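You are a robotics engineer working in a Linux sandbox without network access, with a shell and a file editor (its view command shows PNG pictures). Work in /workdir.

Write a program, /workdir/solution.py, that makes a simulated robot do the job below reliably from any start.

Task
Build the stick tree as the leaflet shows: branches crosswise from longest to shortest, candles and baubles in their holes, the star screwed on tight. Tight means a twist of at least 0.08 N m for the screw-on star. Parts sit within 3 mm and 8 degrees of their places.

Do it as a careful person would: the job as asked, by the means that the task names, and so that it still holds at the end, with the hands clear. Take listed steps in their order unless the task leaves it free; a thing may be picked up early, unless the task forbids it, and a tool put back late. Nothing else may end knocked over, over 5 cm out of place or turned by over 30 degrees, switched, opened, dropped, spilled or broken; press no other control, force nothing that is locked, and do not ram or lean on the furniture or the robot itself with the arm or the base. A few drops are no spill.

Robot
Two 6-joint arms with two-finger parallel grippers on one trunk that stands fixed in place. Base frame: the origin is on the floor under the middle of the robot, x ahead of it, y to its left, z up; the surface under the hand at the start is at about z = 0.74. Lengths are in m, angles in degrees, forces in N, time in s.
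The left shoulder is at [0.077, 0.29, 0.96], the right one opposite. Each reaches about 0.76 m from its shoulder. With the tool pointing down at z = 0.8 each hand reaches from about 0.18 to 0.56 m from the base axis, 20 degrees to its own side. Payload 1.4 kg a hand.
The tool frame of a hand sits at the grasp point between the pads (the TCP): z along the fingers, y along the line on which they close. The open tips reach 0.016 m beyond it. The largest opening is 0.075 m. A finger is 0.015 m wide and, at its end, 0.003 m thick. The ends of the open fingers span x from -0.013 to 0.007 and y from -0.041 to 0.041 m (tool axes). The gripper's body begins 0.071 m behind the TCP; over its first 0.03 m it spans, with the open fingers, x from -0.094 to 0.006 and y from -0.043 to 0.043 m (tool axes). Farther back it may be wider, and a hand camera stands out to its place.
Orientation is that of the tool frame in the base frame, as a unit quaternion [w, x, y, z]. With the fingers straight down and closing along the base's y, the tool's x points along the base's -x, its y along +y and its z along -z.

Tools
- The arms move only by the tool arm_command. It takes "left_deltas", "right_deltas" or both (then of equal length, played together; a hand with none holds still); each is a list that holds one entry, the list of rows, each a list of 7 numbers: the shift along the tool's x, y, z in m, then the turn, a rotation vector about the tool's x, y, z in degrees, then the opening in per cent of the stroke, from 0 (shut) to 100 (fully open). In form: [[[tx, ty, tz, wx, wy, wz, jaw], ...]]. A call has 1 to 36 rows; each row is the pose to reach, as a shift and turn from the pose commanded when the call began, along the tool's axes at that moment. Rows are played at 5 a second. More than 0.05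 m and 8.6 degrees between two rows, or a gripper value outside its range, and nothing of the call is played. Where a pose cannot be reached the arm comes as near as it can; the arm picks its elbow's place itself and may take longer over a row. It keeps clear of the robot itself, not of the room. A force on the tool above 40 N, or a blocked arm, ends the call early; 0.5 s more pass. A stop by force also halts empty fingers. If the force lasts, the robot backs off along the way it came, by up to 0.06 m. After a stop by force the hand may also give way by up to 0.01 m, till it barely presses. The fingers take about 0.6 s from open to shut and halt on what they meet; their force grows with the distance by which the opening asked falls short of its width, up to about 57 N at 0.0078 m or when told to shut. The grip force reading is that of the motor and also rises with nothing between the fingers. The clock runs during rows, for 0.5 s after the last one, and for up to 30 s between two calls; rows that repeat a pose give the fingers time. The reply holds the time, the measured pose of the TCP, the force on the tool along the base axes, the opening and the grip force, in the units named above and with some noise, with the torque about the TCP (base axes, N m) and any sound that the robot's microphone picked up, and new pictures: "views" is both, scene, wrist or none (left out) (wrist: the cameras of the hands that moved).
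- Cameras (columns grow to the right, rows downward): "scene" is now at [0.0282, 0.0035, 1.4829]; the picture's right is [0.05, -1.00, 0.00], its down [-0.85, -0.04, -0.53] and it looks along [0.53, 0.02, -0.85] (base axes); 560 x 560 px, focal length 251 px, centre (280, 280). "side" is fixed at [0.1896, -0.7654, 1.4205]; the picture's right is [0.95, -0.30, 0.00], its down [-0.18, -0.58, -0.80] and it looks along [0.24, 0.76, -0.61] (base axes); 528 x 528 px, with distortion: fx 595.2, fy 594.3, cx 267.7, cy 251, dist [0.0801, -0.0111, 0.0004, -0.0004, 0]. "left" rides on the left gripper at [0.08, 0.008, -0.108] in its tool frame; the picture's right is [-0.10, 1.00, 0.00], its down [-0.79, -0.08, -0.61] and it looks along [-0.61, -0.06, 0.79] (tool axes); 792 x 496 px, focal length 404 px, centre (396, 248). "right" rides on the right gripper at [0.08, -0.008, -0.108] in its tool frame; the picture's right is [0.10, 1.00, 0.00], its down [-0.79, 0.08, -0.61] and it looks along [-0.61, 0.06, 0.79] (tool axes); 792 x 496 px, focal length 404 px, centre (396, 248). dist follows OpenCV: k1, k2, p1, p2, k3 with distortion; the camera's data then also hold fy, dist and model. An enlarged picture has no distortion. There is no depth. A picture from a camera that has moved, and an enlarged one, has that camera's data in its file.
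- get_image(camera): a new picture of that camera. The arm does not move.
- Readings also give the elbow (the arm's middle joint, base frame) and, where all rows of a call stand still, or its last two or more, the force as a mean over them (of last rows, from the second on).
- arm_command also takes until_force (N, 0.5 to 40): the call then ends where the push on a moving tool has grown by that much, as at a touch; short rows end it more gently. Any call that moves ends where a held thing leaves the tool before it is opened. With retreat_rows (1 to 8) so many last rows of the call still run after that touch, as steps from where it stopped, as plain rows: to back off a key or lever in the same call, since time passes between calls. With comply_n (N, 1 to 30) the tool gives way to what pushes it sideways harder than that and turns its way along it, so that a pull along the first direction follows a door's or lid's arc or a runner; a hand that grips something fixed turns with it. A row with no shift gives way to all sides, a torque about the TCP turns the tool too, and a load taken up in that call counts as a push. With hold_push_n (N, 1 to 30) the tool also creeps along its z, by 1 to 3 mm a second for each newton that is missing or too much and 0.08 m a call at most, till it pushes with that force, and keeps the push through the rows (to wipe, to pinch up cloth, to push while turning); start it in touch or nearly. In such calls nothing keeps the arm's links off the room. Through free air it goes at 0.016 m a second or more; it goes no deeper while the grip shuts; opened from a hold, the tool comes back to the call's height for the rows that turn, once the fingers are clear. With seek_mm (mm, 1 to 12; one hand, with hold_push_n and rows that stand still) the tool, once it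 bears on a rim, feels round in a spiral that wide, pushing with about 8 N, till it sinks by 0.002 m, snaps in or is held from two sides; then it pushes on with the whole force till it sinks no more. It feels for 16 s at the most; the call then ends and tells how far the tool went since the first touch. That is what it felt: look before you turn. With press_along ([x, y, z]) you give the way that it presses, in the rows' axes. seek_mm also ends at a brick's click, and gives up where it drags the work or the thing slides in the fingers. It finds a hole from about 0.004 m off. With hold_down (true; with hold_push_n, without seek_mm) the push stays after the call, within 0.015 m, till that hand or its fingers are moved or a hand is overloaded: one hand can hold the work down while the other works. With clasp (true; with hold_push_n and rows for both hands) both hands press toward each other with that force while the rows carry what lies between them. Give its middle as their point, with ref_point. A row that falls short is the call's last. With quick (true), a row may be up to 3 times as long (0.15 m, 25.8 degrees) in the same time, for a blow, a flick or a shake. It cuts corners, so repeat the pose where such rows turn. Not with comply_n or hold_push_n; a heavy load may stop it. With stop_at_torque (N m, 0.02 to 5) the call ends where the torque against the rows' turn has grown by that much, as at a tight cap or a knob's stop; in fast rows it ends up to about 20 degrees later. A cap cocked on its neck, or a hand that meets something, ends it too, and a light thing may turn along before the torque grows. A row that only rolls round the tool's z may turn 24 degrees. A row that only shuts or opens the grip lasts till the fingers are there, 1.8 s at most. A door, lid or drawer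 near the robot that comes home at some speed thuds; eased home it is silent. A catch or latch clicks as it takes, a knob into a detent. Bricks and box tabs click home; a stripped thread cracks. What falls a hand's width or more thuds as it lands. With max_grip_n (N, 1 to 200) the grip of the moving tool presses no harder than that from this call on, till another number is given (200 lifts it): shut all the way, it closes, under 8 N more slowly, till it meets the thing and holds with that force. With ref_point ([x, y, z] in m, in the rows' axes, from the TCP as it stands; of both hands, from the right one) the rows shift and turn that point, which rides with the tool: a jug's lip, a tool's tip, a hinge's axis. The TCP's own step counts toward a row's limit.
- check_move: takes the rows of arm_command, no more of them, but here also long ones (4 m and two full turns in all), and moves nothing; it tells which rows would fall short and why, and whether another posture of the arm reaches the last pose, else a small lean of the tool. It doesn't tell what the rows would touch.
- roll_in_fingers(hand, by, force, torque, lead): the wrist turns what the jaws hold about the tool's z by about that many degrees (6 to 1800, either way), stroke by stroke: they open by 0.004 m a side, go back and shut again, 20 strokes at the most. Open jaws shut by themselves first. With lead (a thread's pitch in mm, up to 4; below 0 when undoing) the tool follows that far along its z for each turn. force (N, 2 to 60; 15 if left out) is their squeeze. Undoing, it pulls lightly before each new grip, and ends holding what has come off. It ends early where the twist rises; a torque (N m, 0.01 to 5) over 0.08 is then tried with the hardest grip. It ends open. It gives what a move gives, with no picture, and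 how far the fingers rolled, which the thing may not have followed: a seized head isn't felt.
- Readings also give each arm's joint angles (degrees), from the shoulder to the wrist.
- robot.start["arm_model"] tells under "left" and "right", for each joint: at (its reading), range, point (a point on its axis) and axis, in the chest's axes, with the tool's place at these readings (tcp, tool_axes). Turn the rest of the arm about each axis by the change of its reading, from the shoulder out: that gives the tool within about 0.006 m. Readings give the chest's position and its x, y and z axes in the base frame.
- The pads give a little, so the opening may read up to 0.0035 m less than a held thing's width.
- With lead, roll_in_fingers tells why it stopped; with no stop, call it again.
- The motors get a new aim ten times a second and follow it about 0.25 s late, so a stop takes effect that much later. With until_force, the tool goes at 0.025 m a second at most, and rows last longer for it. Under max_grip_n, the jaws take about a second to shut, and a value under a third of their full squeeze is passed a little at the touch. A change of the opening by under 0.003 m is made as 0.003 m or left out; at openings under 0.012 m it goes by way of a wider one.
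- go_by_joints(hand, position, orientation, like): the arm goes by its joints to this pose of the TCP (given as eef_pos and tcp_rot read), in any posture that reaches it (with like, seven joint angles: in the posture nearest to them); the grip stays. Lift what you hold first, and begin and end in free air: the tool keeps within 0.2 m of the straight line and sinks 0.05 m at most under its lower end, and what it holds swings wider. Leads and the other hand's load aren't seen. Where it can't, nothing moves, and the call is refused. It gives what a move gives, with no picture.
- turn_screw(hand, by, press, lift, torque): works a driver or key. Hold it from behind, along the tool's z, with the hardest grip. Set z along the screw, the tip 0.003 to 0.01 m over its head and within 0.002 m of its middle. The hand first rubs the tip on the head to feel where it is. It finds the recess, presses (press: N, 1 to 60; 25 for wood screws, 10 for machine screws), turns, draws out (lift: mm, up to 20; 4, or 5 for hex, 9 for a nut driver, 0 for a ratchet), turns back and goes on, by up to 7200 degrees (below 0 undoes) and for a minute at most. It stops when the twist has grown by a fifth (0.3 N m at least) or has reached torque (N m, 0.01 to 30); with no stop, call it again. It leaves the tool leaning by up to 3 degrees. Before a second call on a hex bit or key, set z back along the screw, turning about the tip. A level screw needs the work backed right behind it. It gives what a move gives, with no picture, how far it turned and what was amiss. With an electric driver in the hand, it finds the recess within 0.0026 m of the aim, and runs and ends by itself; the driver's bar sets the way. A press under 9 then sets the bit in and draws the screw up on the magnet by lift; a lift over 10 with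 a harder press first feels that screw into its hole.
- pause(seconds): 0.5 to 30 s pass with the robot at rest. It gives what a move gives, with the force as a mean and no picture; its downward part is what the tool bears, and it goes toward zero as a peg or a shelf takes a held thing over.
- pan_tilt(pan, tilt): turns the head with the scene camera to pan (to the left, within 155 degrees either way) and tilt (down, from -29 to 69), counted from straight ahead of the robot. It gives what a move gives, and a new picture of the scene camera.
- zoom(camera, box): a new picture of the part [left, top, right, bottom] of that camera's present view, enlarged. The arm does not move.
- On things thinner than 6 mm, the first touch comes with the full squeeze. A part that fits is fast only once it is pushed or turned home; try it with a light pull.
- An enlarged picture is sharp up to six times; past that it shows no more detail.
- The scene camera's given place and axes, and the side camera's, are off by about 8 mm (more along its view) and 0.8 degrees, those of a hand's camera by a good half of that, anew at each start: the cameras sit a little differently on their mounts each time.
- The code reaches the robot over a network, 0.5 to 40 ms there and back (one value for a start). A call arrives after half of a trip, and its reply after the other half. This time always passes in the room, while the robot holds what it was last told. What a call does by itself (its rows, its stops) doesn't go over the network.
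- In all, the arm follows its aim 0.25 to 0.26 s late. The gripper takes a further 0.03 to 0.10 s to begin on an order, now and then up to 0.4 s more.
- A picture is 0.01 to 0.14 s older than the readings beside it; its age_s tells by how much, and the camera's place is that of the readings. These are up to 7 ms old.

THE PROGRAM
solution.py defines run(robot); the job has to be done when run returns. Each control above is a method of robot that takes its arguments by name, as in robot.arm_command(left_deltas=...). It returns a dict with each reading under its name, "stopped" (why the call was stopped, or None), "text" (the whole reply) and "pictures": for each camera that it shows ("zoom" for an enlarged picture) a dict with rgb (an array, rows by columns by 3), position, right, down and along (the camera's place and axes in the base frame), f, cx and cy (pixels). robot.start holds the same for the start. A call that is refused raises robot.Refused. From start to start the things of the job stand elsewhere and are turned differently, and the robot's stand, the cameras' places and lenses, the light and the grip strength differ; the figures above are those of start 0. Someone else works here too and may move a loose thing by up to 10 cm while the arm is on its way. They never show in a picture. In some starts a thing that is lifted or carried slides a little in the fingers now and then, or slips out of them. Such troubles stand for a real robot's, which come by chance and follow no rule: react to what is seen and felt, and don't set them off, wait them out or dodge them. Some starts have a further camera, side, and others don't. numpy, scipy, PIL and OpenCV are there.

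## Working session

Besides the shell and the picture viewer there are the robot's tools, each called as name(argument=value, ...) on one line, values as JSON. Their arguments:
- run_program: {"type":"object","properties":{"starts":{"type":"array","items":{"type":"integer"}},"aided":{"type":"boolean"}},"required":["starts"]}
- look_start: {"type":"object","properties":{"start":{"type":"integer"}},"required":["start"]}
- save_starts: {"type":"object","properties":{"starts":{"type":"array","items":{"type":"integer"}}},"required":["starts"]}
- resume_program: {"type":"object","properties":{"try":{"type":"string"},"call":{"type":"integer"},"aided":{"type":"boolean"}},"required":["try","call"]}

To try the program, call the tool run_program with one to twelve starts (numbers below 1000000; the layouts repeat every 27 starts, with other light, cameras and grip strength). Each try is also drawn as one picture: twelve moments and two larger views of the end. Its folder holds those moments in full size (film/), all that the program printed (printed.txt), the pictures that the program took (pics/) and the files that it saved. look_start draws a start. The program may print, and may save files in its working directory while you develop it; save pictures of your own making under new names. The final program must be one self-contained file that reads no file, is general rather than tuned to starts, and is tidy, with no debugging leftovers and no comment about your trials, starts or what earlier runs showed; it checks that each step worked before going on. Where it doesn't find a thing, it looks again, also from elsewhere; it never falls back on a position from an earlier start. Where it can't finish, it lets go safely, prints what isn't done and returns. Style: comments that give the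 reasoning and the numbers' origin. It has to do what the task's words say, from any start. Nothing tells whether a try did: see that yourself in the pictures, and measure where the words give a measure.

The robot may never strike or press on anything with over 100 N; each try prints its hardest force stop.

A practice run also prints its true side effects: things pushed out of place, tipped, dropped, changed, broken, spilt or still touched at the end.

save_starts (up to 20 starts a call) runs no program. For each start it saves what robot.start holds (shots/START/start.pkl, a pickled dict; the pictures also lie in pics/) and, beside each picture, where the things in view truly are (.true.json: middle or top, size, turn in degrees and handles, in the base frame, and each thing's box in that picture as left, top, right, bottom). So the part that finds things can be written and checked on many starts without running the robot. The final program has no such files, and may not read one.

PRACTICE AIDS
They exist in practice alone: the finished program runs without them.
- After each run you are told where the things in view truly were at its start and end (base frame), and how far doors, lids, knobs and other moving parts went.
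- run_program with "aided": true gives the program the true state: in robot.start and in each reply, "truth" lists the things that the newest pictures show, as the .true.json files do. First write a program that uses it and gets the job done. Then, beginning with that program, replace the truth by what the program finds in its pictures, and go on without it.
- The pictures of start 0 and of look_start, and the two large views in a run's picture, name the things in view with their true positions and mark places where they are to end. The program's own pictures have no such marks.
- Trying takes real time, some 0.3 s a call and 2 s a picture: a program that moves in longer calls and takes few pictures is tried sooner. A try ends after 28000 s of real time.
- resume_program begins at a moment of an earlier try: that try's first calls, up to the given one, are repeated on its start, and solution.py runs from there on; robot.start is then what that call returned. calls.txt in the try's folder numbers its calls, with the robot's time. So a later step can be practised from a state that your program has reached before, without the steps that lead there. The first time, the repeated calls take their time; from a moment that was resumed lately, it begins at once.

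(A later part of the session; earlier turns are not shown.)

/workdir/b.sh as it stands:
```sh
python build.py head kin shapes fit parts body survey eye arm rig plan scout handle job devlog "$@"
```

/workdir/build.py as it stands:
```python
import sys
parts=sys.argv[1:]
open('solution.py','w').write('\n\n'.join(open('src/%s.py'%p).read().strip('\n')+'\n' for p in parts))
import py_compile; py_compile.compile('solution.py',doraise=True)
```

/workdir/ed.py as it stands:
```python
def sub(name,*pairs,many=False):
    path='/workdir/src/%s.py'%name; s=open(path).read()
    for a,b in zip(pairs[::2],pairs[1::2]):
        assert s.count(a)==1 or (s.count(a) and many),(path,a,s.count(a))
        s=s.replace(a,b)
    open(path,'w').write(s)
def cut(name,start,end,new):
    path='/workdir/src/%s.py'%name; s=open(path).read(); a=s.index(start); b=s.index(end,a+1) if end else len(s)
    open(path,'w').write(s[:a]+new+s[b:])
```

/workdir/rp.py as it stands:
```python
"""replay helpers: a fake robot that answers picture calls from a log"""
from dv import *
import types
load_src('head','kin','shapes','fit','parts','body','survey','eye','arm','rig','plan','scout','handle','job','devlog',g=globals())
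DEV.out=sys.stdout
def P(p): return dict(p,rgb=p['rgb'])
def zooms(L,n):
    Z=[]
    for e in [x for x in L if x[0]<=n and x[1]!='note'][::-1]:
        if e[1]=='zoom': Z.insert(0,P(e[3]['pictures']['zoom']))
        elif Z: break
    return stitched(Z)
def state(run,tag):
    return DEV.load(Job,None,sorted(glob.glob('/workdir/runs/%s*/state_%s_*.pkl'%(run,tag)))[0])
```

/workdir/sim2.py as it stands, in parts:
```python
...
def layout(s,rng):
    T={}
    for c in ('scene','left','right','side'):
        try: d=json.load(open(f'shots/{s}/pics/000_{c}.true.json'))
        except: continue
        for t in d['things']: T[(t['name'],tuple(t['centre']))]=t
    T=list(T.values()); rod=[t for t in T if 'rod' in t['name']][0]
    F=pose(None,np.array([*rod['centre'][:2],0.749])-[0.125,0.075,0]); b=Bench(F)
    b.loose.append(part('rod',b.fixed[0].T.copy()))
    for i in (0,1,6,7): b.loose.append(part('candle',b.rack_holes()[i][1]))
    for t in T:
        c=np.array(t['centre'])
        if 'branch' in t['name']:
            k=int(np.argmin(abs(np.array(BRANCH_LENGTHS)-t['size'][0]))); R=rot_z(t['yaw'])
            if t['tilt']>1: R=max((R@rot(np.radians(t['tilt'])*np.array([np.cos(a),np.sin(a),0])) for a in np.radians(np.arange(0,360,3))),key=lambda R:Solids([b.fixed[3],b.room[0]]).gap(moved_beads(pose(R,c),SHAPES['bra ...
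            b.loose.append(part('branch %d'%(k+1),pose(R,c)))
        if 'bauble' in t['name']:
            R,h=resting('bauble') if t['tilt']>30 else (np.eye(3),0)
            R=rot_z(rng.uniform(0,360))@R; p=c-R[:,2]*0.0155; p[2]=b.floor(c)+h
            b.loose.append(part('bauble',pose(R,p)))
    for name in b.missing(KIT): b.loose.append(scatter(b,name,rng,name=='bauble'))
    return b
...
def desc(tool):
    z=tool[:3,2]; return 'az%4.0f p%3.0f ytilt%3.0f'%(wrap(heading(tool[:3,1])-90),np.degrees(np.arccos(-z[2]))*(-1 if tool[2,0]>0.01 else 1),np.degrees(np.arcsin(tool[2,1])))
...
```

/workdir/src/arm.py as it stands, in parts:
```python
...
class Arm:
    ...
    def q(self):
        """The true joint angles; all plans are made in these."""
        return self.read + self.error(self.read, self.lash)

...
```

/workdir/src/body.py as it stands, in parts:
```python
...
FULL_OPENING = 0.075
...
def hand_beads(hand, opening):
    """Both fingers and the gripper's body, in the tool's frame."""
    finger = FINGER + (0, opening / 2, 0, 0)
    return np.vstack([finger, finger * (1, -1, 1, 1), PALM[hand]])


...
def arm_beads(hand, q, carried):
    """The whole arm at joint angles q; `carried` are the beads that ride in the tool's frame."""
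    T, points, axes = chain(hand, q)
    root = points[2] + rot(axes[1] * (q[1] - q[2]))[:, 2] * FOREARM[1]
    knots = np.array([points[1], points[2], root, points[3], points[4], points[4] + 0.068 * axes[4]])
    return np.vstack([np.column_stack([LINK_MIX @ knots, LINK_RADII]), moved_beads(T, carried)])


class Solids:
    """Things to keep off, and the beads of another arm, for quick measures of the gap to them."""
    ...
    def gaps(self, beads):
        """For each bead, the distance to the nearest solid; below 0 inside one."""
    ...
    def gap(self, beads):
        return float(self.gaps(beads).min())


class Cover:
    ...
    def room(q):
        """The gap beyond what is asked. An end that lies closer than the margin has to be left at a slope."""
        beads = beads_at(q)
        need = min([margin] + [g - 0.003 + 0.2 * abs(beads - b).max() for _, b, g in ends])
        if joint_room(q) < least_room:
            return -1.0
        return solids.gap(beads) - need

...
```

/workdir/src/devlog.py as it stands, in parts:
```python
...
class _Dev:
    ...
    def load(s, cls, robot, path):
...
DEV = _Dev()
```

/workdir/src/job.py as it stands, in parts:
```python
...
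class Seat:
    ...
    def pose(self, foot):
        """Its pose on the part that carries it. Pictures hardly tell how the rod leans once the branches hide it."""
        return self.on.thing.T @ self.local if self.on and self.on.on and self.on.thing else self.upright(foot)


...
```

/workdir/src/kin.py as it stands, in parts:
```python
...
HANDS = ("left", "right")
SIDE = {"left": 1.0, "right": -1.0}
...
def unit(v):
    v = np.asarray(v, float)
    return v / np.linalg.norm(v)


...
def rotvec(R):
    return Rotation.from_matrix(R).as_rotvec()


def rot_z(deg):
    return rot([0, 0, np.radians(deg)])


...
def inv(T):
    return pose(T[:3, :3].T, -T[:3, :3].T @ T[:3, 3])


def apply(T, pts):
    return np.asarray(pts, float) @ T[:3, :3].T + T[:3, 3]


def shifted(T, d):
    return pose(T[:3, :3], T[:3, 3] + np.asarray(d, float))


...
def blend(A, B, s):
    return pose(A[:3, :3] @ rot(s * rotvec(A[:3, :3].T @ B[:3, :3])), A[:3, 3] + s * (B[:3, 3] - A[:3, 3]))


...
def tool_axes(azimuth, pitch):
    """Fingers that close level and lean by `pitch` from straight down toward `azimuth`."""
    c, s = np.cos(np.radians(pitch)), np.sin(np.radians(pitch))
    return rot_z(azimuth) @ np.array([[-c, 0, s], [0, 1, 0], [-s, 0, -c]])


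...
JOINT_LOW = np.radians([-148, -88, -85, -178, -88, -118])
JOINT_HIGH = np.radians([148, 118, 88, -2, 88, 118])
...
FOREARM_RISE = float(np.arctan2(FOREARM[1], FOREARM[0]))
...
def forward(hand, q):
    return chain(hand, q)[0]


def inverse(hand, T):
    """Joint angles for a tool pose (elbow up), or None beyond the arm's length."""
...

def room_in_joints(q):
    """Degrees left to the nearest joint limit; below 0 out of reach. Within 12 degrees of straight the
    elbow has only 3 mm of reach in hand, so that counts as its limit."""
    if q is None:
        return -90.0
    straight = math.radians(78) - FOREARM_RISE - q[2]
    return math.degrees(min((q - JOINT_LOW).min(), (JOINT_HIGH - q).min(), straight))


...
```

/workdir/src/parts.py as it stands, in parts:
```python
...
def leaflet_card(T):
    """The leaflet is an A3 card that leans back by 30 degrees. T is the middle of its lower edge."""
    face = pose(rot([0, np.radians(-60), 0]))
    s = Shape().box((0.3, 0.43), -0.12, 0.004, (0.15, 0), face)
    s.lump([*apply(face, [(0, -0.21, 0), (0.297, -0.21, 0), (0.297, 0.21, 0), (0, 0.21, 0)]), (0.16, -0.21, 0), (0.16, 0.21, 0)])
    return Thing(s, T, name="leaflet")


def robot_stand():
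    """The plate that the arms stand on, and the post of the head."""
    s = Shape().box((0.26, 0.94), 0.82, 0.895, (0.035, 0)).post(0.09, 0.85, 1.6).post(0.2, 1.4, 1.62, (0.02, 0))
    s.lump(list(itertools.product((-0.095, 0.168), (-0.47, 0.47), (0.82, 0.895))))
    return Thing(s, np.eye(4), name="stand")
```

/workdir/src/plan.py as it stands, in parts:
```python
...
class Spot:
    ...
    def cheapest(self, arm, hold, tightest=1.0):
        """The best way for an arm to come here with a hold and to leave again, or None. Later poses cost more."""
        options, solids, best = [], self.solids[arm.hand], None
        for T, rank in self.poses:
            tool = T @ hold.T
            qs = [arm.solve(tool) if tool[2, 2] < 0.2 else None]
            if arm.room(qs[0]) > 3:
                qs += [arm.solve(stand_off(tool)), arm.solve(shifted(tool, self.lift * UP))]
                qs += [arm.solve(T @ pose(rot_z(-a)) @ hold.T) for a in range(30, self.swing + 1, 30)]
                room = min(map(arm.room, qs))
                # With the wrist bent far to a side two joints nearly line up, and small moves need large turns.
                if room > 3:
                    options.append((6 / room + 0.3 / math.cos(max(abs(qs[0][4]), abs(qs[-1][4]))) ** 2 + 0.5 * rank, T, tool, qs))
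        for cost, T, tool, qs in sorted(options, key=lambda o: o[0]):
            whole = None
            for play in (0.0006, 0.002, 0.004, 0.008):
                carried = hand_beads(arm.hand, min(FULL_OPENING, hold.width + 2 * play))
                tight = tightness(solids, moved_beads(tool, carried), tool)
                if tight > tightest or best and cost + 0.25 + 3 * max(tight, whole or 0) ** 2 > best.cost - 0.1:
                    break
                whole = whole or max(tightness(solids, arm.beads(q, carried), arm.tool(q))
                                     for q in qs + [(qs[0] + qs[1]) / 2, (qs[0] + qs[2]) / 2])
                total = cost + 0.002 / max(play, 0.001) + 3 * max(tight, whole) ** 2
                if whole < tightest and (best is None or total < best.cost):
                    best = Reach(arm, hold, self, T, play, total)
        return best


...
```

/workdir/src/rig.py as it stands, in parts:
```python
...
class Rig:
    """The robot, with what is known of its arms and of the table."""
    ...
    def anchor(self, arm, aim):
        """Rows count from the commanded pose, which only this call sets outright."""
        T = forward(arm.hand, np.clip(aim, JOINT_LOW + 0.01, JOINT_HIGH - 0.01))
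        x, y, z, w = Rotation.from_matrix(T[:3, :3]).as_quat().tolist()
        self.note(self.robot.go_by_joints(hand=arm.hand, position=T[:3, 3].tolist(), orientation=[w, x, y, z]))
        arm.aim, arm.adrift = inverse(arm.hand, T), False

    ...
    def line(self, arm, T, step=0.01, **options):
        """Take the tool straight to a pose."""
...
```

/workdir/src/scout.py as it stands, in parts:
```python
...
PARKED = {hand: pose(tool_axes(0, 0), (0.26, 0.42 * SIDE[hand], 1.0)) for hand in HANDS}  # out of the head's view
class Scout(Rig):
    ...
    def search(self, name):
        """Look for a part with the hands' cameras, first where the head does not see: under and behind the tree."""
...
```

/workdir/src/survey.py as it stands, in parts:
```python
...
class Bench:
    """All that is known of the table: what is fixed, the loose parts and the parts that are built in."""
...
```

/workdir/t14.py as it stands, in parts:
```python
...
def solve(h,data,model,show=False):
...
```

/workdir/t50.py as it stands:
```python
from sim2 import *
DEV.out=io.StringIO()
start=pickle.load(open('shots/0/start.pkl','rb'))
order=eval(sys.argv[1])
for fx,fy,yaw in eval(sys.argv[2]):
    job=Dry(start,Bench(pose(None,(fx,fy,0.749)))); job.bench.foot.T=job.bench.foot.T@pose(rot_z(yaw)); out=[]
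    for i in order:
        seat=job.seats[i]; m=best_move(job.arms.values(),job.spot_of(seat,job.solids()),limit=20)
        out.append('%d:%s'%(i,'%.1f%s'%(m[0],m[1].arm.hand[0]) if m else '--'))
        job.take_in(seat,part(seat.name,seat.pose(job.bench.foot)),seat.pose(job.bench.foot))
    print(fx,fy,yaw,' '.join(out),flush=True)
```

```bash
cd /workdir && export OMP_NUM_THREADS=1 && python - <<'E'
from ed import *
sub('kin','''def room_in_joints(q):''','''def elbow_bend(q):
    return 90 - math.degrees(FOREARM_RISE + q[2])


def room_in_joints(q):''','''    straight = math.radians(78) - FOREARM_RISE - q[2]
    return math.degrees(min((q - JOINT_LOW).min(), (JOINT_HIGH - q).min(), straight))''','''    return min(math.degrees(np.minimum(q - JOINT_LOW, JOINT_HIGH - q).min()), elbow_bend(q) - 12)''')
sub('plan','''                # With the wrist bent far to a side two joints nearly line up, and small moves need large turns.
                if room > 3:
                    options.append((6 / room + 0.3 / math.cos(max(abs(qs[0][4]), abs(qs[-1][4]))) ** 2 + 0.5 * rank, T, tool, qs))''',
'''                # With the elbow nearly straight or the wrist bent far to a side, small moves need large turns.
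                if room > 3:
                    clumsy = (28 / elbow_bend(qs[0])) ** 2 + 0.3 / math.cos(max(abs(qs[0][4]), abs(qs[-1][4]))) ** 2
                    options.append((6 / room + clumsy + 0.5 * rank, T, tool, qs))''')
s=open('sim2.py').read()
s=s.replace("b=Bench(F)\n","b=Bench(F); b.room.append(leaflet_card(F@{**pickle.load(open('tmp/cards.pkl','rb')),23:pose(None,(.25,.2,-.009)),25:pose(None,(.24,.2,-.009))}[s%27]))\n")
open('sim2.py','w').write(s)
s=open('t50.py').read()
s=s.replace("out=[]","out=[]; job.bench.room.append(leaflet_card(job.bench.frame@pose(None,(.195,.2,-.009))))").replace("'%.1f%s'%(m[0],m[1].arm.hand[0])","'%.1f%s[%s e%.0f pl%.1f]'%(m[0],m[1].arm.hand[0],desc(m[1].T@m[1].hold.T),elbow_bend(m[1].arm.solve(m[1].T@m[1].hold.T)),m[1].play*1000)")
s=s.replace("for i in order:\n        seat=job.seats[i]; m=","for i in range(17):\n        seat=job.seats[i]; m=i in order and ").replace("        out.append(","        if i in order: out.append(")
open('t50.py','w').write(s)
E
python - <<'E'
import json
for s in range(27):
    d=json.load(open(f'/workdir/shots/{s}/pics/000_scene.true.json')); r=[t for t in d['things'] if 'rod' in t['name']]
    if r: print(s,(round(r[0]['centre'][0]-.125,3),round(r[0]['centre'][1]-.075,3)),end=' ')
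E
echo; python t50.py "[9,13]" "[(x,y,a) for x,y in ((.399,0),(.449,0),(.449,-.05),(.449,-.1),(.499,-.05),(.499,0)) for a in (0,-7,-20)]"
```

```text
0 (0.449, 0.0) 1 (0.449, 0.0) 2 (0.449, 0.05) 3 (0.449, 0.05) 4 (0.449, 0.05) 5 (0.399, 0.05) 6 (0.399, -0.1) 7 (0.399, -0.05) 8 (0.399, -0.05) 9 (0.449, -0.05) 10 (0.399, 0.05) 11 (0.399, -0.05) 12 (0.449, 0.0) 13 (0.399, 0.0) 14 (0.449, 0.0) 15 (0.449, 0.05) 16 (0.449, 0.05) 17 (0.449, -0.05) 18 (0.499, -0.05) 19 (0.499, 0.0) 20 (0.399, 0.05) 21 (0.399, -0.1) 22 (0.449, 0.05) 23 (0.349, 0.05) 24 (0.449, 0.05) 25 (0.499, -0.05) 26 (0.449, -0.05) 
0.399 0 0 9:4.7l[az -90 p 40 ytilt  0 e48 pl0.6] 13:4.6r[az -14 p 25 ytilt 24 e53 pl8.0]
0.399 0 -7 9:4.5r[az  83 p 40 ytilt  0 e57 pl0.6] 13:4.5r[az -21 p 25 ytilt 24 e59 pl8.0]
0.399 0 -20 9:4.3r[az  70 p 40 ytilt  0 e72 pl0.6] 13:4.4r[az -34 p 25 ytilt 24 e68 pl8.0]
0.449 0 0 9:6.0l[az -95 p 62 ytilt  0 e36 pl0.6] 13:4.9r[az -12 p 33 ytilt 32 e48 pl4.0]
0.449 0 -7 9:5.3r[az  88 p 62 ytilt  0 e54 pl0.6] 13:4.8r[az -19 p 33 ytilt 32 e55 pl4.0]
0.449 0 -20 9:4.5r[az  70 p 40 ytilt  0 e53 pl0.6] 13:4.6r[az -34 p 25 ytilt 24 e50 pl8.0]
0.449 -0.05 0 9:6.0r[az  90 p 50 ytilt  0 e37 pl0.6] 13:4.8r[az -12 p 33 ytilt 32 e56 pl4.0]
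0.449 -0.05 -7 9:4.9r[az  83 p 40 ytilt  0 e40 pl0.6] 13:4.7r[az -21 p 25 ytilt 24 e47 pl8.0]
0.449 -0.05 -20 9:4.5r[az  70 p 40 ytilt  0 e59 pl0.6] 13:4.5r[az -34 p 25 ytilt 24 e58 pl8.0]
0.449 -0.1 0 9:5.7r[az  85 p 40 ytilt  0 e39 pl0.6] 13:4.8r[az -14 p 25 ytilt 24 e47 pl8.0]
0.449 -0.1 -7 9:4.8r[az  83 p 40 ytilt  0 e44 pl0.6] 13:4.6r[az -21 p 25 ytilt 24 e53 pl8.0]
0.449 -0.1 -20 9:4.5r[az  70 p 40 ytilt  0 e62 pl0.6] 13:4.5r[az -34 p 25 ytilt 24 e64 pl8.0]
0.499 -0.05 0 9:10.3l[az -90 p 80 ytilt  0 e39 pl0.6] 13:5.6r[az -11 p 40 ytilt 38 e45 pl2.0]
0.499 -0.05 -7 9:7.1r[az  83 p 62 ytilt  0 e38 pl0.6] 13:5.1r[az -19 p 33 ytilt 32 e40 pl4.0]
0.499 -0.05 -20 9:5.1r[az  75 p 62 ytilt  0 e59 pl0.6] 13:4.8r[az -32 p 33 ytilt 32 e54 pl4.0]
0.499 0 0 9:10.3l[az -90 p 70 ytilt  0 e26 pl0.6] 13:5.8r[az -11 p 40 ytilt 38 e38 pl2.0]
0.499 0 -7 9:6.9r[az  88 p 70 ytilt  0 e36 pl0.6] 13:5.5r[az -18 p 40 ytilt 38 e48 pl2.0]
0.499 0 -20 9:5.0r[az  75 p 62 ytilt  0 e57 pl0.6] 13:4.9r[az -32 p 33 ytilt 32 e46 pl4.0]
```

```bash
cd /workdir && export OMP_NUM_THREADS=1 && sed -n 1,100p src/body.py && cat > src/xb.py <<'E'
def run(robot):
    job = Rig(robot); rng = np.random.default_rng(0); out = []
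    DEV.log = type('L', (), dict(note=lambda *a, **k: None, n=0))()
    for arm in job.arms.values():
        job.anchor(arm, inverse(arm.hand, shifted(forward(arm.hand, arm.read), (-0.01, 0, 0.01))))
        job.line(arm, PARKED[arm.hand], 0.04, jaw=FULL_OPENING)
    S = Solids([robot_stand()])
    while len(out) < 260:
        arm = job.arms[HANDS[len(out) % 2]]
        R = tool_axes(rng.uniform(-150, 150), rng.choice([0, 0, 15, 30, 45, 60, 80, -20])) @ rot_z(rng.choice([0, 0, 0, 30, -30]))
        y, z = SIDE[arm.hand] * rng.uniform(-0.05, 0.5), rng.uniform(0.74, 0.9)
        way = unit(rng.choice([(-1, 0, 0), (-1, 0, 0), (-1, 0, -1)]))
        Ts = [pose(R, (0.16, y, z) - way * s) for s in np.arange(0.35, -0.05, -0.002)]
        qs = [inverse(arm.hand, T) for T in Ts]
        g = [S.gap(arm_beads(arm.hand, q, hand_beads(arm.hand, FULL_OPENING))) if room_in_joints(q) > 1 else -1 for q in qs]
        k = next((i for i, x in enumerate(g) if 0.035 < x < 0.045), None)
        if k is None or len(g) < k + 36 or min(g[k:k + 25]) == -1: continue
        back = inv(forward(arm.hand, arm.aim))
        rows = [[*(back @ T)[:3, 3].tolist(), *np.degrees(rotvec((back @ T)[:3, :3])).tolist(), 100] for T in Ts[k:k + 36]]
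        try: text = robot.check_move(**{arm.hand + '_deltas': [rows]})['text']
        except robot.Refused as e: text = 'REFUSED %s' % e
        out.append((arm.hand, Ts[k:k + 36], g[k:k + 36], text))
    _pk.dump(out, open('checks.pkl', 'wb'))
E
sh b.sh xb
```

```text
# ---------------------------------------------------------------- room for the arms
# An arm is a string of beads (x, y, z, radius), measured from pictures that one hand took of the other.

FULL_OPENING = 0.075


def finger_beads():
    """One finger with its pad at y = 0. Rows: tool z, least and most x, thickness."""
    rows = ((0.0142, -0.009, 0.005, 0.0036), (0.009, -0.014, 0.0055, 0.004), (0.003, -0.019, 0.006, 0.0046),
            (-0.003, -0.024, 0.006, 0.0056), (-0.010, -0.030, 0.0065, 0.0075), (-0.019, -0.037, 0.007, 0.011),
            (-0.030, -0.050, 0.008, 0.015), (-0.046, -0.096, 0.009, 0.021))
    return np.array([(x, t / 2, z, t / 2) for z, low, high, t in rows
                     for x in np.linspace(low + t / 2, high - t / 2, int((high - low) / max(t, 0.0055)) + 1)])


def palm_beads(hand):
    beads = [(x, y, -0.070, 0.015) for x in np.linspace(-0.083, -0.011, 4) for y in np.linspace(-0.033, 0.033, 4)]
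    beads += [(-0.044, 0, z, 0.033) for z in (-0.1, -0.125, -0.15, -0.175)] + [(-0.078, 0, -0.1, 0.02)]
    beads += [(x, 0.004 * SIDE[hand], -0.118, 0.013) for x in np.linspace(0, 0.06, 5)]
    return np.array(beads + [(0.083, 0.008 * SIDE[hand], -0.115, 0.019)])


FINGER = finger_beads()
PALM = {hand: palm_beads(hand) for hand in HANDS}


def moved_beads(T, beads):
    return np.column_stack([beads[:, :3] @ T[:3, :3].T + T[:3, 3], beads[:, 3]])


def hand_beads(hand, opening):
    """Both fingers and the gripper's body, in the tool's frame."""
    finger = FINGER + (0, opening / 2, 0, 0)
    return np.vstack([finger, finger * (1, -1, 1, 1), PALM[hand]])


def link_weights():
    """The links' beads as mixtures of shoulder, elbow, forearm's root, wrist, hand's root and the motor that
    stands out from there, with their radii."""
    spans = ((0, 1, 6, 0.042), (1, 2, 2, 0.05), (2, 3, 7, 0.04), (3, 4, 2, 0.045), (4, 5, 3, 0.036))
    rows = [(np.eye(6)[a] * (1 - s) + np.eye(6)[b] * s, r) for a, b, n, r in spans for s in np.linspace(0, 1, n)]
    return np.array([w for w, _ in rows[1:]]), np.array([r for _, r in rows[1:]])


LINK_MIX, LINK_RADII = link_weights()


def arm_beads(hand, q, carried):
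    """The whole arm at joint angles q; `carried` are the beads that ride in the tool's frame."""
    T, points, axes = chain(hand, q)
    root = points[2] + rot(axes[1] * (q[1] - q[2]))[:, 2] * FOREARM[1]
    knots = np.array([points[1], points[2], root, points[3], points[4], points[4] + 0.068 * axes[4]])
    return np.vstack([np.column_stack([LINK_MIX @ knots, LINK_RADII]), moved_beads(T, carried)])


class Solids:
    """Things to keep off, and the beads of another arm, for quick measures of the gap to them."""

    def __init__(self, things, beads=None):
        rows = [(inv(t.T @ T), half, radius) for t in things for T, half, radius in t.shape.solids]
        self.turn = np.hstack([T[:3, :3].T for T, _, _ in rows])
        self.shift = np.hstack([T[:3, 3] for T, _, _ in rows])
        self.half, self.radius = np.hstack([half for _, half, _ in rows]), np.array([r for _, _, r in rows])
        self.beads = beads

    def gaps(self, beads):
        """For each bead, the distance to the nearest solid; below 0 inside one."""
        out = abs(beads[:, :3] @ self.turn + self.shift) - self.half
        x, y, z = out[:, 0::3], out[:, 1::3], out[:, 2::3]
        far = np.sqrt(np.maximum(x, 0) ** 2 + np.maximum(y, 0) ** 2 + np.maximum(z, 0) ** 2)
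        far = (far + np.minimum(np.maximum(np.maximum(x, y), z), 0) - self.radius).min(1)
        if self.beads is not None:
            far = np.minimum(far, (cdist(beads[:, :3], self.beads[:, :3]) - self.beads[:, 3]).min(1))
        return far - beads[:, 3]

    def gap(self, beads):
        return float(self.gaps(beads).min())


class Cover:
    """Beads as something that hides what lies behind them from a camera."""

    def __init__(self, beads, margin=0.0015, carrier=None):
        self.beads, self.margin, self.carrier = beads, margin, carrier
        self.T, self.shape, self.bounds = np.eye(4), self, (np.zeros(3), np.inf)

    def hides(self, eye, points, margin):
        centres = self.beads[:, :3] - eye
        apart = np.linalg.norm(centres, axis=1)
        keep = apart > self.beads[:, 3] + 0.03  # a hand's camera is not hidden by its own mount
        sight = points - eye
        length = np.linalg.norm(sight, axis=1, keepdims=True)
        along = sight / length @ centres[keep].T
        reach = np.clip(along, 0, length)
        return (apart[keep] ** 2 - 2 * along * reach + reach ** 2 < (self.beads[keep, 3] + margin) ** 2).any(1)


def find_way(start, goal, beads_at, joint_room, solids, margin, rng):
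    """Joint angles from start to goal whose straight links keep `margin` from the solids, or None.
    Two trees grow toward each other, from near the direct line outward; then corners are cut."""
```

run_program(starts=[20], aided=true)

```text
start 20: the program ran to its end; ended at 20 s after 264 calls; force stops 0; side effects: none; picture: runs/024_start20/film.png
truly, at the start (base frame, m): square trunk rod middle [0.524, 0.125, 0.855], turned -90.0 degrees; tree branch middle [0.214, 0.287, 0.756], turned -95.0 degrees; tree branch middle [0.201, -0.221, 0.75], turned 88.0 degrees; tree branch middle [0.339, -0.212, 0.759], turned -90.0 degrees; tree branch middle [0.459, 0.312, 0.759], turned -90.0 degrees; tree branch middle [0.287, 0.329, 0.759], turned 96.0 degrees; tree branch middle [0.45, -0.275, 0.759], turned -91.0 degrees; tree branch middle [0.442, -0.117, 0.759], turned -143.0 degrees; tree branch middle [0.39, 0.394, 0.759], turned -134.0 degrees; wooden candle middle [0.522, 0.215, 0.783], turned -90.0 degrees; wooden candle middle [0.522, -0.115, 0.783], turned -90.0 degrees; wooden candle middle [0.522, 0.27, 0.783], turned -90.0 degrees; wooden candle middle [0.522, -0.17, 0.783], turned -90.0 degrees; wooden bauble middle [0.36, 0.159, 0.764], turned -84.0 degrees; wooden bauble middle [0.444, -0.181, 0.764], turned -88.0 degrees; wooden bauble middle [0.356, 0.308, 0.764], turned 78.0 degrees
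truly, at the end (base frame, m): square trunk rod middle [0.524, 0.125, 0.855], turned -90.0 degrees; tree branch middle [0.214, 0.287, 0.756], turned -95.0 degrees; tree branch middle [0.201, -0.221, 0.75], turned 88.0 degrees; tree branch middle [0.339, -0.212, 0.759], turned -90.0 degrees; tree branch middle [0.459, 0.312, 0.759], turned -90.0 degrees; tree branch middle [0.287, 0.329, 0.759], turned 96.0 degrees; tree branch middle [0.45, -0.275, 0.759], turned -91.0 degrees; tree branch middle [0.442, -0.117, 0.759], turned -143.0 degrees; tree branch middle [0.39, 0.394, 0.759], turned -134.0 degrees; wooden candle middle [0.522, 0.215, 0.783], turned -90.0 degrees; wooden candle middle [0.522, -0.115, 0.783], turned -90.0 degrees; wooden candle middle [0.522, 0.27, 0.783], turned -90.0 degrees; wooden candle middle [0.522, -0.17, 0.783], turned -90.0 degrees; wooden bauble middle [0.36, 0.159, 0.764], turned -84.0 degrees; wooden bauble middle [0.444, -0.181, 0.764], turned -88.0 degrees; wooden bauble middle [0.356, 0.308, 0.764], turned 78.0 degrees
```

```bash
cd /workdir && export OMP_NUM_THREADS=1 && cat > t65.py <<'E'
from rp import *
import re
out=pickle.load(open('runs/024_start20/checks.pkl','rb'))
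print(out[0][3][:700]); print(out[1][3][:400])
S=Solids([robot_stand()]); R=[]
for hand,Ts,g,text in out:
    m=re.search(r"rows? (\d+)[^;:()]*: the arm would meet the robot's body",text)
    k=int(m.group(1))-1 if m else None
    if k is None: R.append((-99,hand,min(x for x in g if x>-1),text[:100])); continue
    q=inverse(hand,Ts[k])
    if q is None: continue
    b=arm_beads(hand,q,hand_beads(hand,FULL_OPENING)); gs=S.gaps(b); i=gs.argmin()
    R.append((round(gs[i]*1000,1),hand[0],k,(b[i]*1000).round(),(apply(inv(Ts[k]),b[i,:3])*1000).round()))
R.sort(key=lambda r:r[0])
for r in R[::4]: print(*r)
E
python t65.py
```

```text
every row is in reach
every row is in reach
-99 left 0.035030133735073 every row is in reach
-99 right 0.013397745480608427 every row is in reach
-99 right 0.04469975328040874 every row is in reach
-99 right 0.0428587981243733 every row is in reach
-99 right -0.014934958618808633 every row is in reach
-99 left 0.010991891694101082 every row is in reach
-99 right -0.013580075414375968 every row is in reach
-99 left 0.03598027599735807 every row is in reach
-99 left -0.015081241117402546 every row is in reach
-99 right -0.02440006359795876 every row is in reach
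-99 left 0.04466155059090735 every row is in reach
-99 right 0.037096452388844604 every row is in reach
-99 right -0.021693328429279877 every row is in reach
-99 left -0.01785465466216982 every row is in reach
-99 left -0.003257354647798128 every row is in reach
-99 left -0.016977966700486378 every row is in reach
-99 left 0.03991651528146609 every row is in reach
-99 left 0.00045175402920788997 every row is in reach
-99 left -0.016529654115479967 every row is in reach
-99 right -0.00211676621605587 every row is in reach
-99 right -0.017608419907667427 every row is in reach
-99 right 0.021653486895732838 every row is in reach
-99 left 0.03743196154717341 every row is in reach
-99 right -0.026862322996436004 every row is in reach
-99 left -0.00017440627432100883 every row is in reach
-99 left 0.035628334386914574 every row is in reach
-99 left -0.012274072923308076 every row is in reach
-99 right -0.007339005185279277 every row is in reach
-99 right -0.012759725738315419 every row is in reach
-99 right -0.01756875135979527 every row is in reach
-99 right -0.013916982173654911 every row is in reach
-99 right 0.021699405844078996 every row is in reach
-99 left 0.04212556427158252 every row is in reach
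-99 right -0.006097054072351098 every row is in reach
-99 right -0.009277998800607343 every row is in reach
-99 right 0.0071938070662061725 right hand would fall short: row 33, 34, 35, 36 (row 33: joint 3 at its end (1 is at the shoulder); 
-99 right -0.009700778669345841 every row is in reach
-23.8 r 34 [ 152. -428.  861.   10.] [-85. -48. -46.]
-16.4 l 34 [159. 449. 884.  10.] [-64.  48. -46.]
-15.6 r 30 [ 160. -446.  856.   10.] [-86. -48. -46.]
-14.0 l 32 [159. 401. 887.   8.] [  0.  45. -30.]
-12.9 r 33 [ 163. -232.  891.   10.] [ -2.  48. -46.]
-12.3 l 30 [160. 185. 887.   8.] [  0. -45. -30.]
-11.5 l 28 [164. 362. 874.  10.] [ -2.  48. -46.]
-11.1 l 34 [164. 149. 875.  10.] [ -2.  48. -46.]
-10.5 r 30 [ 160. -304.  888.    6.] [  2. -43. -19.]
-9.8 r 33 [163.   6. 889.   8.] [  1.  45. -30.]
-7.7 r 32 [163. -33. 888.   6.] [  1. -43. -19.]
-6.7 l 32 [165. 455. 816.  10.] [-23.  48. -46.]
-5.2 r 25 [ 179. -348.  822.   19.] [  83.   -8. -115.]
-4.6 l 33 [179.  78. 865.  19.] [  83.    8. -115.]
-4.2 r 24 [163. -15. 836.   2.] [ 3. 39. 14.]
-4.0 l 33 [172. 260. 863.  10.] [ -2.  48. -46.]
-2.9 l 23 [164. 126. 854.   2.] [ 3. 39. 14.]
-1.7 l 24 [174. 445. 818.  10.] [-23.  48. -46.]
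-0.8 r 22 [ 175. -140.  847.   10.] [-85.  48. -46.]
-0.2 r 31 [ 184. -142.  836.   19.] [  83.   -8. -115.]
0.7 r 31 [176. -60. 843.  10.] [ -2.  48. -46.]
1.1 r 21 [ 177. -272.  832.   10.] [-86.  48. -46.]
1.4 r 21 [177. -46. 822.  10.] [-86.  48. -46.]
2.4 l 34 [175.  27. 823.   8.] [  0.  45. -30.]
6.5 r 19 [ 185. -403.  812.   15.] [-83. -33. -70.]
9.4 l 21 [175. 349. 803.  10.] [-85.  48. -46.]
18.6 l 18 [135. 269. 933.  19.] [  83.    8. -115.]
43.8 l 0 [191. 369. 932.   2.] [ 3. 39. 14.]
```

```bash
cd /workdir && export OMP_NUM_THREADS=1 && cat > t65.py <<'E'
from rp import *
import re
from scipy.optimize import least_squares
out=pickle.load(open('runs/024_start20/checks.pkl','rb'))
F=[];OK=[]
for hand,Ts,g,text in out:
    m=re.search(r"rows? (\d+)[^;:()]*: the arm would meet the robot's body",text)
    if m and int(m.group(1))>1:
        k=int(m.group(1))-1; T=blend(Ts[k-1],Ts[k],.5); q=inverse(hand,T)
        if q is not None: F.append((arm_beads(hand,q,hand_beads(hand,FULL_OPENING)),T,text))
    elif 'every' in text:
        q=inverse(hand,Ts[-1])
        if q is not None: OK.append((arm_beads(hand,q,hand_beads(hand,FULL_OPENING)),Ts[-1]))
def gaps(x,b):
    lo=np.array([-0.1,-x[3],x[2]]); hi=np.array([x[0],x[3],x[1]]); o=abs(b[:,:3]-(lo+hi)/2)-(hi-lo)/2
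    return np.linalg.norm(np.maximum(o,0),axis=1)+np.minimum(o.max(1),0)-b[:,3]-x[4]
def res(x): return 1000*np.array([gaps(x,b[5:]).min() for b,_,_ in F]+[min(0,gaps(x,b[5:]).min()) for b,_ in OK])
for x0 in ([.165,.895,.82,.47,0],[.15,.86,.82,.45,0.015]):
    r=least_squares(res,x0,loss='cauchy',f_scale=2,x_scale=.01); print(r.x,r.cost)
R=[]
for b,T,text in F:
    g=gaps(r.x,b[5:]); i=g.argmin(); R.append((round(g[i]*1000,1),(b[5+i]*1000).round(),(apply(inv(T),b[5+i,:3])*1000).round(),re.findall('short by[^;)]*',text)[:1]))
for x in sorted(R,key=lambda r:r[0])[::3]: print(*x)
print(sorted(np.round(res(r.x)[len(F):]))[:20]); print(F[3][2])
E
python t65.py
```

```text
[ 0.1672  0.857   0.6398  0.4362 -0.0038] 271.27134125578414
[0.1598 0.848  0.7925 0.4309 0.005 ] 264.6948752076162
-7.2 [174. 254. 857.  19.] [  83.    8. -115.] ['short by 0.004 m and 0.0 degrees']
-5.1 [ 150. -297.  858.   10.] [-85. -48. -46.] ['short by 0.005 m and 0.0 degrees']
-3.4 [180. 190. 809.  19.] [  83.    8. -115.] ['short by 0.005 m and 0.0 degrees']
-3.0 [181. 170. 843.  19.] [  83.    8. -115.] ['short by 0.004 m and 0.0 degrees']
-2.4 [174. 392. 864.  19.] [  83.    8. -115.] ['short by 0.003 m and 0.0 degrees']
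-2.2 [ 153. -428.  861.   10.] [-86. -48. -46.] ['short by 0.005 m and 0.0 degrees']
-2.1 [ 165. -178.  846.    2.] [ 4. 40.  3.] ['short by 0.005 m and 0.0 degrees']
-1.7 [172. 193. 854.  10.] [-86. -48. -46.] ['short by 0.005 m and 0.0 degrees']
-1.3 [173.  27. 852.  10.] [-86. -48. -46.] ['short by 0.003 m and 0.0 degrees']
-1.2 [163. 317. 852.   2.] [  3. -39.  14.] ['short by 0.004 m and 0.0 degrees']
-1.2 [165. 359. 851.   2.] [ 3. 39. 14.] ['short by 0.003 m and 0.0 degrees']
-1.0 [ 164. -434.  846.    2.] [ 3. 39. 14.] ['short by 0.003 m and 0.0 degrees']
-0.9 [ 167. -294.  847.    3.] [  3. -40.  -3.] ['short by 0.003 m and 0.0 degrees']
-0.7 [166.  54. 850.   2.] [  3. -39.   9.] ['short by 0.005 m and 0.0 degrees']
-0.3 [172. 252. 849.   8.] [  0.  45. -30.] ['short by 0.004 m and 0.0 degrees']
-0.2 [ 175. -393.  788.   10.] [-85. -48. -46.] ['short by 0.005 m and 0.0 degrees']
-0.0 [ 175. -147.  848.   10.] [-86.  48. -46.] ['short by 0.005 m and 0.0 degrees']
0.1 [175. 341. 795.  10.] [-85.  48. -46.] ['short by 0.004 m and 0.0 degrees']
0.4 [171. 305. 849.   6.] [  1. -43. -19.] ['short by 0.004 m and 0.0 degrees']
0.5 [ 173. -352.  847.    8.] [  1.  45. -30.] ['short by 0.005 m and 0.0 degrees']
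0.7 [ 176. -247.  851.   10.] [ -2. -48. -46.] ['short by 0.004 m and 0.0 degrees']
1.2 [171. 151. 849.   6.] [  2.  43. -19.] ['short by 0.004 m and 0.0 degrees']
1.3 [172. 359. 849.   6.] [  2.  43. -19.] ['short by 0.004 m and 0.0 degrees']
1.6 [ 177. -293.  850.   10.] [ -2.  48. -46.] ['short by 0.004 m and 0.0 degrees']
1.7 [ 177. -389.  828.   10.] [-86. -48. -46.] ['short by 0.003 m and 0.0 degrees']
2.0 [170. 363. 858.   8.] [  0.  45. -30.] ['short by 0.004 m and 0.0 degrees']
2.4 [178. 410. 833.  10.] [-86.  48. -46.] ['short by 0.004 m and 0.0 degrees']
2.6 [178. -46. 822.  10.] [-85.  48. -46.] ['short by 0.004 m and 0.0 degrees']
2.8 [180.  78. 865.  19.] [  83.    8. -115.] ['short by 0.003 m and 0.0 degrees']
3.3 [ 179. -187.  822.   10.] [ -1.  48. -46.] ['short by 0.003 m and 0.0 degrees']
3.6 [165. 328. 857.   2.] [ 3. 39. 14.] ['short by 0.003 m and 0.0 degrees']
3.9 [179. 421. 826.  10.] [ -1.  48. -46.] ['short by 0.005 m and 0.0 degrees']
4.9 [ 163. -381.  859.    2.] [  3. -39.  14.] ['short by 0.003 m and 0.0 degrees']
7.5 [ 173. -450.  832.   10.] [-86. -48. -46.] ['short by 0.004 m and 0.0 degrees']
23.3 [ 157. -336.  878.    2.] [ -7. -39.  14.] ['short by 0.003 m and 0.0 degrees']
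36.7 [207. 334. 854.   6.] [  1.  43. -19.] ['short by 0.004 m and 0.0 degrees']
61.4 [136. 269. 933.  19.] [  83.    8. -115.] ['short by 0.004 m and 0.0 degrees']
[np.float64(-3.0), np.float64(-1.0), np.float64(-1.0), np.float64(0.0), np.float64(0.0), np.float64(0.0), np.float64(0.0), np.float64(0.0), np.float64(0.0), np.float64(0.0), np.float64(0.0), np.float64(0.0), np.float64(0.0), np.float64(0.0), np.float64(0.0), np.float64(0.0), np.float64(0.0), np.float64(0.0), np.float64(0.0), np.float64(0.0)]
right hand would fall short: row 35, 36 (row 35: the arm would meet the robot's body; short by 0.004 m and 0.0 degrees; no clear posture reaches the last pose from here; it does with the tool turned by [26.0, 12.0, -10.0] degrees about the base axes)
```

```bash
cd /workdir && grep -h -E "tip |left candle|fetch candle|line up candle" runs/023_start9/dev.txt runs/023_start18/dev.txt | cut -c1-150; sed -n 340,380p runs/023_start18/dev.txt | cut -c1-150 | grep -v endang; grep -h "left branch" runs/023_start18/dev.txt | cut -c1-150
```

```text
[360] fetch candle 9 right cost 6.2 play 0.008 0.0006 hold [-9.  0. 53.] [ 0.64  0.   -0.77]
[375] line up candle score 0.94 72 on 0.98 49 [  4.11  -5.38 -35.43] [-1.8  0.5 -0.5]
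[381] line up candle score 0.94 69 on 0.96 111 [-0.25 -0.51  1.47] [ 0.2 -0.3  0.2]
[384] tip [ 1.1 -0.  13.4] scores 0.94 0.97 carrier [-20. -15.] 0.09501135610899936
[387] line up candle score 0.94 70 on 0.97 113 [-1.58 -1.89 -7.72] [-0.3  0.3  0.1]
[393] line up candle score 0.87 68 on 0.97 110 [-0.45  0.5   4.3 ] [ 0.3 -0.  -0.1]
[398] line up candle score 0.95 73 on 0.97 113 [-3.26 -2.52 -8.06] [-0.  1.  0.]
[404] line up candle score 0.87 68 on 0.97 111 [-0.15  0.27  4.23] [0.1 0.4 0.1]
[409] line up candle score 0.94 65 on 0.97 115 [ 0.83 -1.32  0.79] [-0.3 -0.2 -0.1]
[413] line up candle score 0.88 69 on 0.98 112 [0.17 0.66 1.36] [0.3 0.1 0.1]
[418] line up candle score 0.96 65 on 0.98 114 [-0.13 -0.17 -2.03] [-0.3  0.3 -0.2]
[423] tip [ 0.8  2.5 13.7] scores 0.91 0.98 carrier [-20.  15.] -0.15732076399511183
[426] line up candle score 0.96 68 on 0.97 113 [ 0.17 -1.52 -8.82] [-0.3  0.1  0.2]
[432] line up candle score 0.95 64 on 0.96 114 [ 1.19  0.57 -0.4 ] [0.3 0.4 0.2]
[437] line up candle score 0.91 70 on 0.98 115 [-2.65 -2.62 -0.09] [-0.2  0.  -0.1]
[442] line up candle score 0.95 66 on 0.98 114 [1.78 0.06 2.51] [ 0.1 -0.2  0.1]
[447] line up candle score 0.95 65 on 0.97 114 [ 0.77  0.36 -0.15] [-0.1 -0.1  0.1]
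[452] line up candle score 0.95 64 on 0.97 114 [-0.29  0.4  -1.16] [0.  0.  0.1]
[455] tip [-0.5  0.1  6.2] scores 0.89 0.97 carrier [ 3. 14.] -0.7750974840257261
[466] fetch candle 10 right cost 2.3 play 0.008 0.008 hold [-6.  0. 40.] [ 0.64  0.   -0.77]
[481] line up candle score 0.87 58 on 0.98 133 [ -1.7   -0.   -24.28] [-0.4  0.4 -0.7]
[487] line up candle score 0.76 56 on 0.96 144 [0.61 0.94 1.35] [-0.1 -0.3 -0.1]
[490] line up candle score 0.82 59 on 0.97 145 [-0.41 -0.05 -0.76] [ 0.2  0.4 -0.1]
[493] tip [-1.2  0.5  8. ] scores 0.68 0.96 carrier [-2. 10.] -0.08275471422403273
[498] left candle 0.93 75 [-0.3  0.1  0.3 -4.5  3.6  3.6] foot [-0.2  1.9  0.   0.2 -0.1 20.6]
[498] fetch candle 11 left cost 2.7 play 0.008 0.008 hold [-9.  0. 53.] [ 0.64  0.   -0.77]
[516] line up candle score 0.95 73 on 0.97 89 [  2.31  -0.29 -27.25] [-0.4 -0.5 -0.4]
[522] line up candle score 0.96 72 on 0.95 108 [ 0.14 -0.48  0.39] [ 0.2 -0.2 -0.1]
[525] tip [-0.5  0.1  7.8] scores 0.91 0.97 carrier [0. 3.] 89.7218208805272
[530] left candle 0.99 79 [ 0.4  0.5  0.2  3.7 -5.1  5.9] foot [ 0.2  0.5  0.   0.1 -0.1  0.1]
[530] fetch candle 12 right cost 4.1 play 0.008 0.008 hold [-7.  0. 38.] [ 0.83  0.   -0.56]
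[546] line up candle score 0.91 70 on 0.97 82 [ -0.06  -0.95 -27.45] [ 0.1  0.5 -0.3]
[549] line up candle score 0.91 68 on 0.98 121 [ 0.12  0.53 -0.29] [ 0.3 -0.  -0.1]
[552] tip [-0.3 -0.2  9.2] scores 0.88 0.95 carrier [ 4. 14.] 89.38417373259932
[557] left candle 1.00 85 [-0.1  0.1  0.2 -1.1 -7.6  9.1] foot [ 0.5  0.3  0.   0.  -0.1 -6. ]
[466] fetch candle 10 right cost 2.5 play 0.008 0.008 hold [-6.  0. 40.] [ 0.64  0.   -0.77]
[481] line up candle score 0.82 65 on 0.97 105 [ -1.29   0.45 -27.27] [ 1.4 -0.8  0.1]
[487] line up candle score 0.79 61 on 0.96 108 [-0.21 -0.   -1.34] [0.2 0.9 0.3]
[490] tip [-0.5  0.   8.9] scores 0.73 0.99 carrier [-3. -6.] -0.08380935687793054
[495] left candle 0.96 77 [-0.4 -0.1  0.4  1.4  1.1  3.9] foot [ 0.1 -0.6  0.3 -0.  -0.2 -2.7]
[495] fetch candle 9 right cost 9.6 play 0.008 0.0006 hold [-11.   0.  50.] [ 0.83  0.   -0.56]
[510] line up candle score 0.88 67 on 0.89 88 [  4.77   4.51 -19.47] [ 0.8 -0.5  0.6]
[516] line up candle score 0.84 69 on 0.94 115 [0.13 2.13 2.48] [1.7 0.1 1.3]
[522] line up candle score 0.87 69 on 0.93 113 [2.   1.73 1.86] [-1.5 -0.5  0.1]
[527] line up candle score 0.91 65 on 0.75 106 [-2.49  2.96  4.48] [-0.8  0.   0.2]
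[367] travel left 20 rows, miss [ 0.7 -0.3 -0.7] [-0.2  -0.16 -0.31 -0.43  0.15  0.11] None
[368] travel right 11 rows, miss [-2.2 -0.2 -0.7] [ 0.03 -0.21 -0.04  0.67 -0.22 -0.25] None
[369] pick branch 7 score 1.00 seen 84 moved 0.0017 0.4 up 1.00
[371] pick branch 7 score 1.00 seen 110 moved 0.0010 0.3 up 1.00
[372]    settle [ 1.1  0.1 -4.3] back [-0.4  0.4  0.9]
[373]    settle [-0.7 -0.1 -0.9] back 
[373] at grip [-0.7 -0.1 -0.9] opening 0.036 asked 0.036000000000000004
[374] gripped 0.027 0.028
[376]    held branch 7 0.98 None [-0.8  0.1  0.2 -3.3 -4.2  4.8]
[376] lifted 0.98 106 grip off [-0.6  0.1  0.5 -3.7 -4.2  4.3]
[377] travel right 22 rows, miss [-0.1  1.6  0.7] [0.09 0.51 1.07 0.51 0.26 0.18] branch 7
[378]    held branch 7 0.68 -40 [ 4.  -0.   9.3 -4.2 43.1 -4.4]
[378] carried branch 7 score 0.66 slid 0.0101 2.5 cost 1.5 play 0.008
[379] travel right 1 rows, miss [-1.5 -1.7 -1.1] [-0.14 -0.38 -0.87  0.02  0.06 -0.03] branch 7
[380]    held branch 7 0.98 -7 [  -1.9    0.2   -8.1    5.9 -106.8    1.4]
[380] carried branch 7 score 0.96 slid 0.0084 6.2 cost 1.4 play 0.008
[380] TROUBLE the branch 7 sits badly in the fingers
[381]    held branch 7 0.99 None [ 0.   0.   0.1  0.   1.2 -0.2]
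[383] travel right 21 rows, miss [-0.4 -1.6  0.6] [-0.17 -0.3  -0.37 -0.29 -0.15  0.1 ] branch 7
[384]    held branch 7 0.93 None [-0.   0.2  0.1 -2.7  0.5 -2.8]
[384] carried branch 7 score 0.94 slid 0.0002 0.3 cost 1.8 play 0.008
[389] put down branch 7 score 1.00 off 0.0030 0.4 
[390] travel right 13 rows, miss [ 5.2 -2.8  5.3] [-0.23 -0.21  1.27 -0.29  0.23  0.14] None
[393] survey [('branch 8', [0.381, 0.171, 0.759]), ('star', [0.475, -0.349, 0.758]), ('bauble', [0.604, -0.186, 0.749]), ('bauble', [0.442, 0.079, 0.7
[393] fetch branch 7 7 right cost 4.9 play 0.004 0.008 hold [21.  0.  7.] [ 0.67  0.   -0.74]
[394] travel right 12 rows, miss [-6.7 -1.  -4.6] [ 0.06  0.25 -0.93  0.06  0.2  -0.08] None
[395] pick branch 7 score 1.00 seen 86 moved 0.0002 0.1 up 1.00
[397] pick branch 7 score 0.99 seen 107 moved 0.0006 0.3 up 1.00
[398]    settle [ -5.7  -4.2 -17.8] back [0.3 1.6 0.7]
[399]    settle [ -5.3  -3.9 -17.4] back 
[400]    settle [ -5.4  -3.7 -17.4] back 
[401]    settle [ -5.4  -3.4 -17.5] back 
[402]    settle [ -5.6  -3.5 -17.4] back 
[403]    settle [ -5.6  -3.  -17.3] back 
[404]    settle [ -5.6  -2.9 -17.2] back 
[404] at grip [ -5.6  -2.9 -17.2] opening 0.0364 asked 0.036000000000000004
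[404] TROUBLE the fingers do not get round the branch 7
[406] travel right 12 rows, miss [ 1.4 -1.2  1.5] [ 0.07 -0.06  0.33 -0.12 -0.27 -0.05] None
[409] survey [('branch 8', [0.381, 0.171, 0.759]), ('star', [0.475, -0.35, 0.758]), ('bauble', [0.604, -0.186, 0.749]), ('bauble', [0.442, 0.079, 0.74
[150] left branch 1 0.91 127 [-0.  -1.1  0.1 -2.  -0.9 -0.8] foot [ 1.7 -1.6  0.   0.   0.  10.4]
[182] left branch 2 0.95 106 [ 0.9  0.4  0.2  3.3  1.  10.4] foot [ 1.3 -1.3  0.   0.  -0.  -4.8]
[213] left branch 3 0.95 101 [ 0.2  0.2 -0.2  8.3  5.5  0.5] foot [ 1.3 -1.3  0.   0.  -0.  -4.8]
[250] left branch 4 0.94 103 [-0.3 -2.   0.1  2.8 -0.3  1.8] foot [ 0.8 -0.6  0.   0.  -0.  -6.5]
[309] left branch 5 0.99 64 [-0.1 -1.6  0.3 -2.   0.5 -1.2] foot [ 0.6 -1.9  0.1 -0.  -0.   2.4]
[366] left branch 6 0.99 78 [-0.2 -1.3  0.1  5.6  2.3  2.8] foot [ 0.8 -0.7  0.1 -0.  -0.1 -3. ]
[436] left branch 7 0.89 134 [-1.   0.4 -0.3  3.2  5.2  2.8] foot [  1.3  -1.2   0.2  -0.   -0.1 -10.2]
[466] left branch 8 0.96 130 [ 0.6 -1.3  0.1  1.5  1.3 -2.9] foot [-0.2 -0.6  0.2 -0.  -0.1 -1.9]
```

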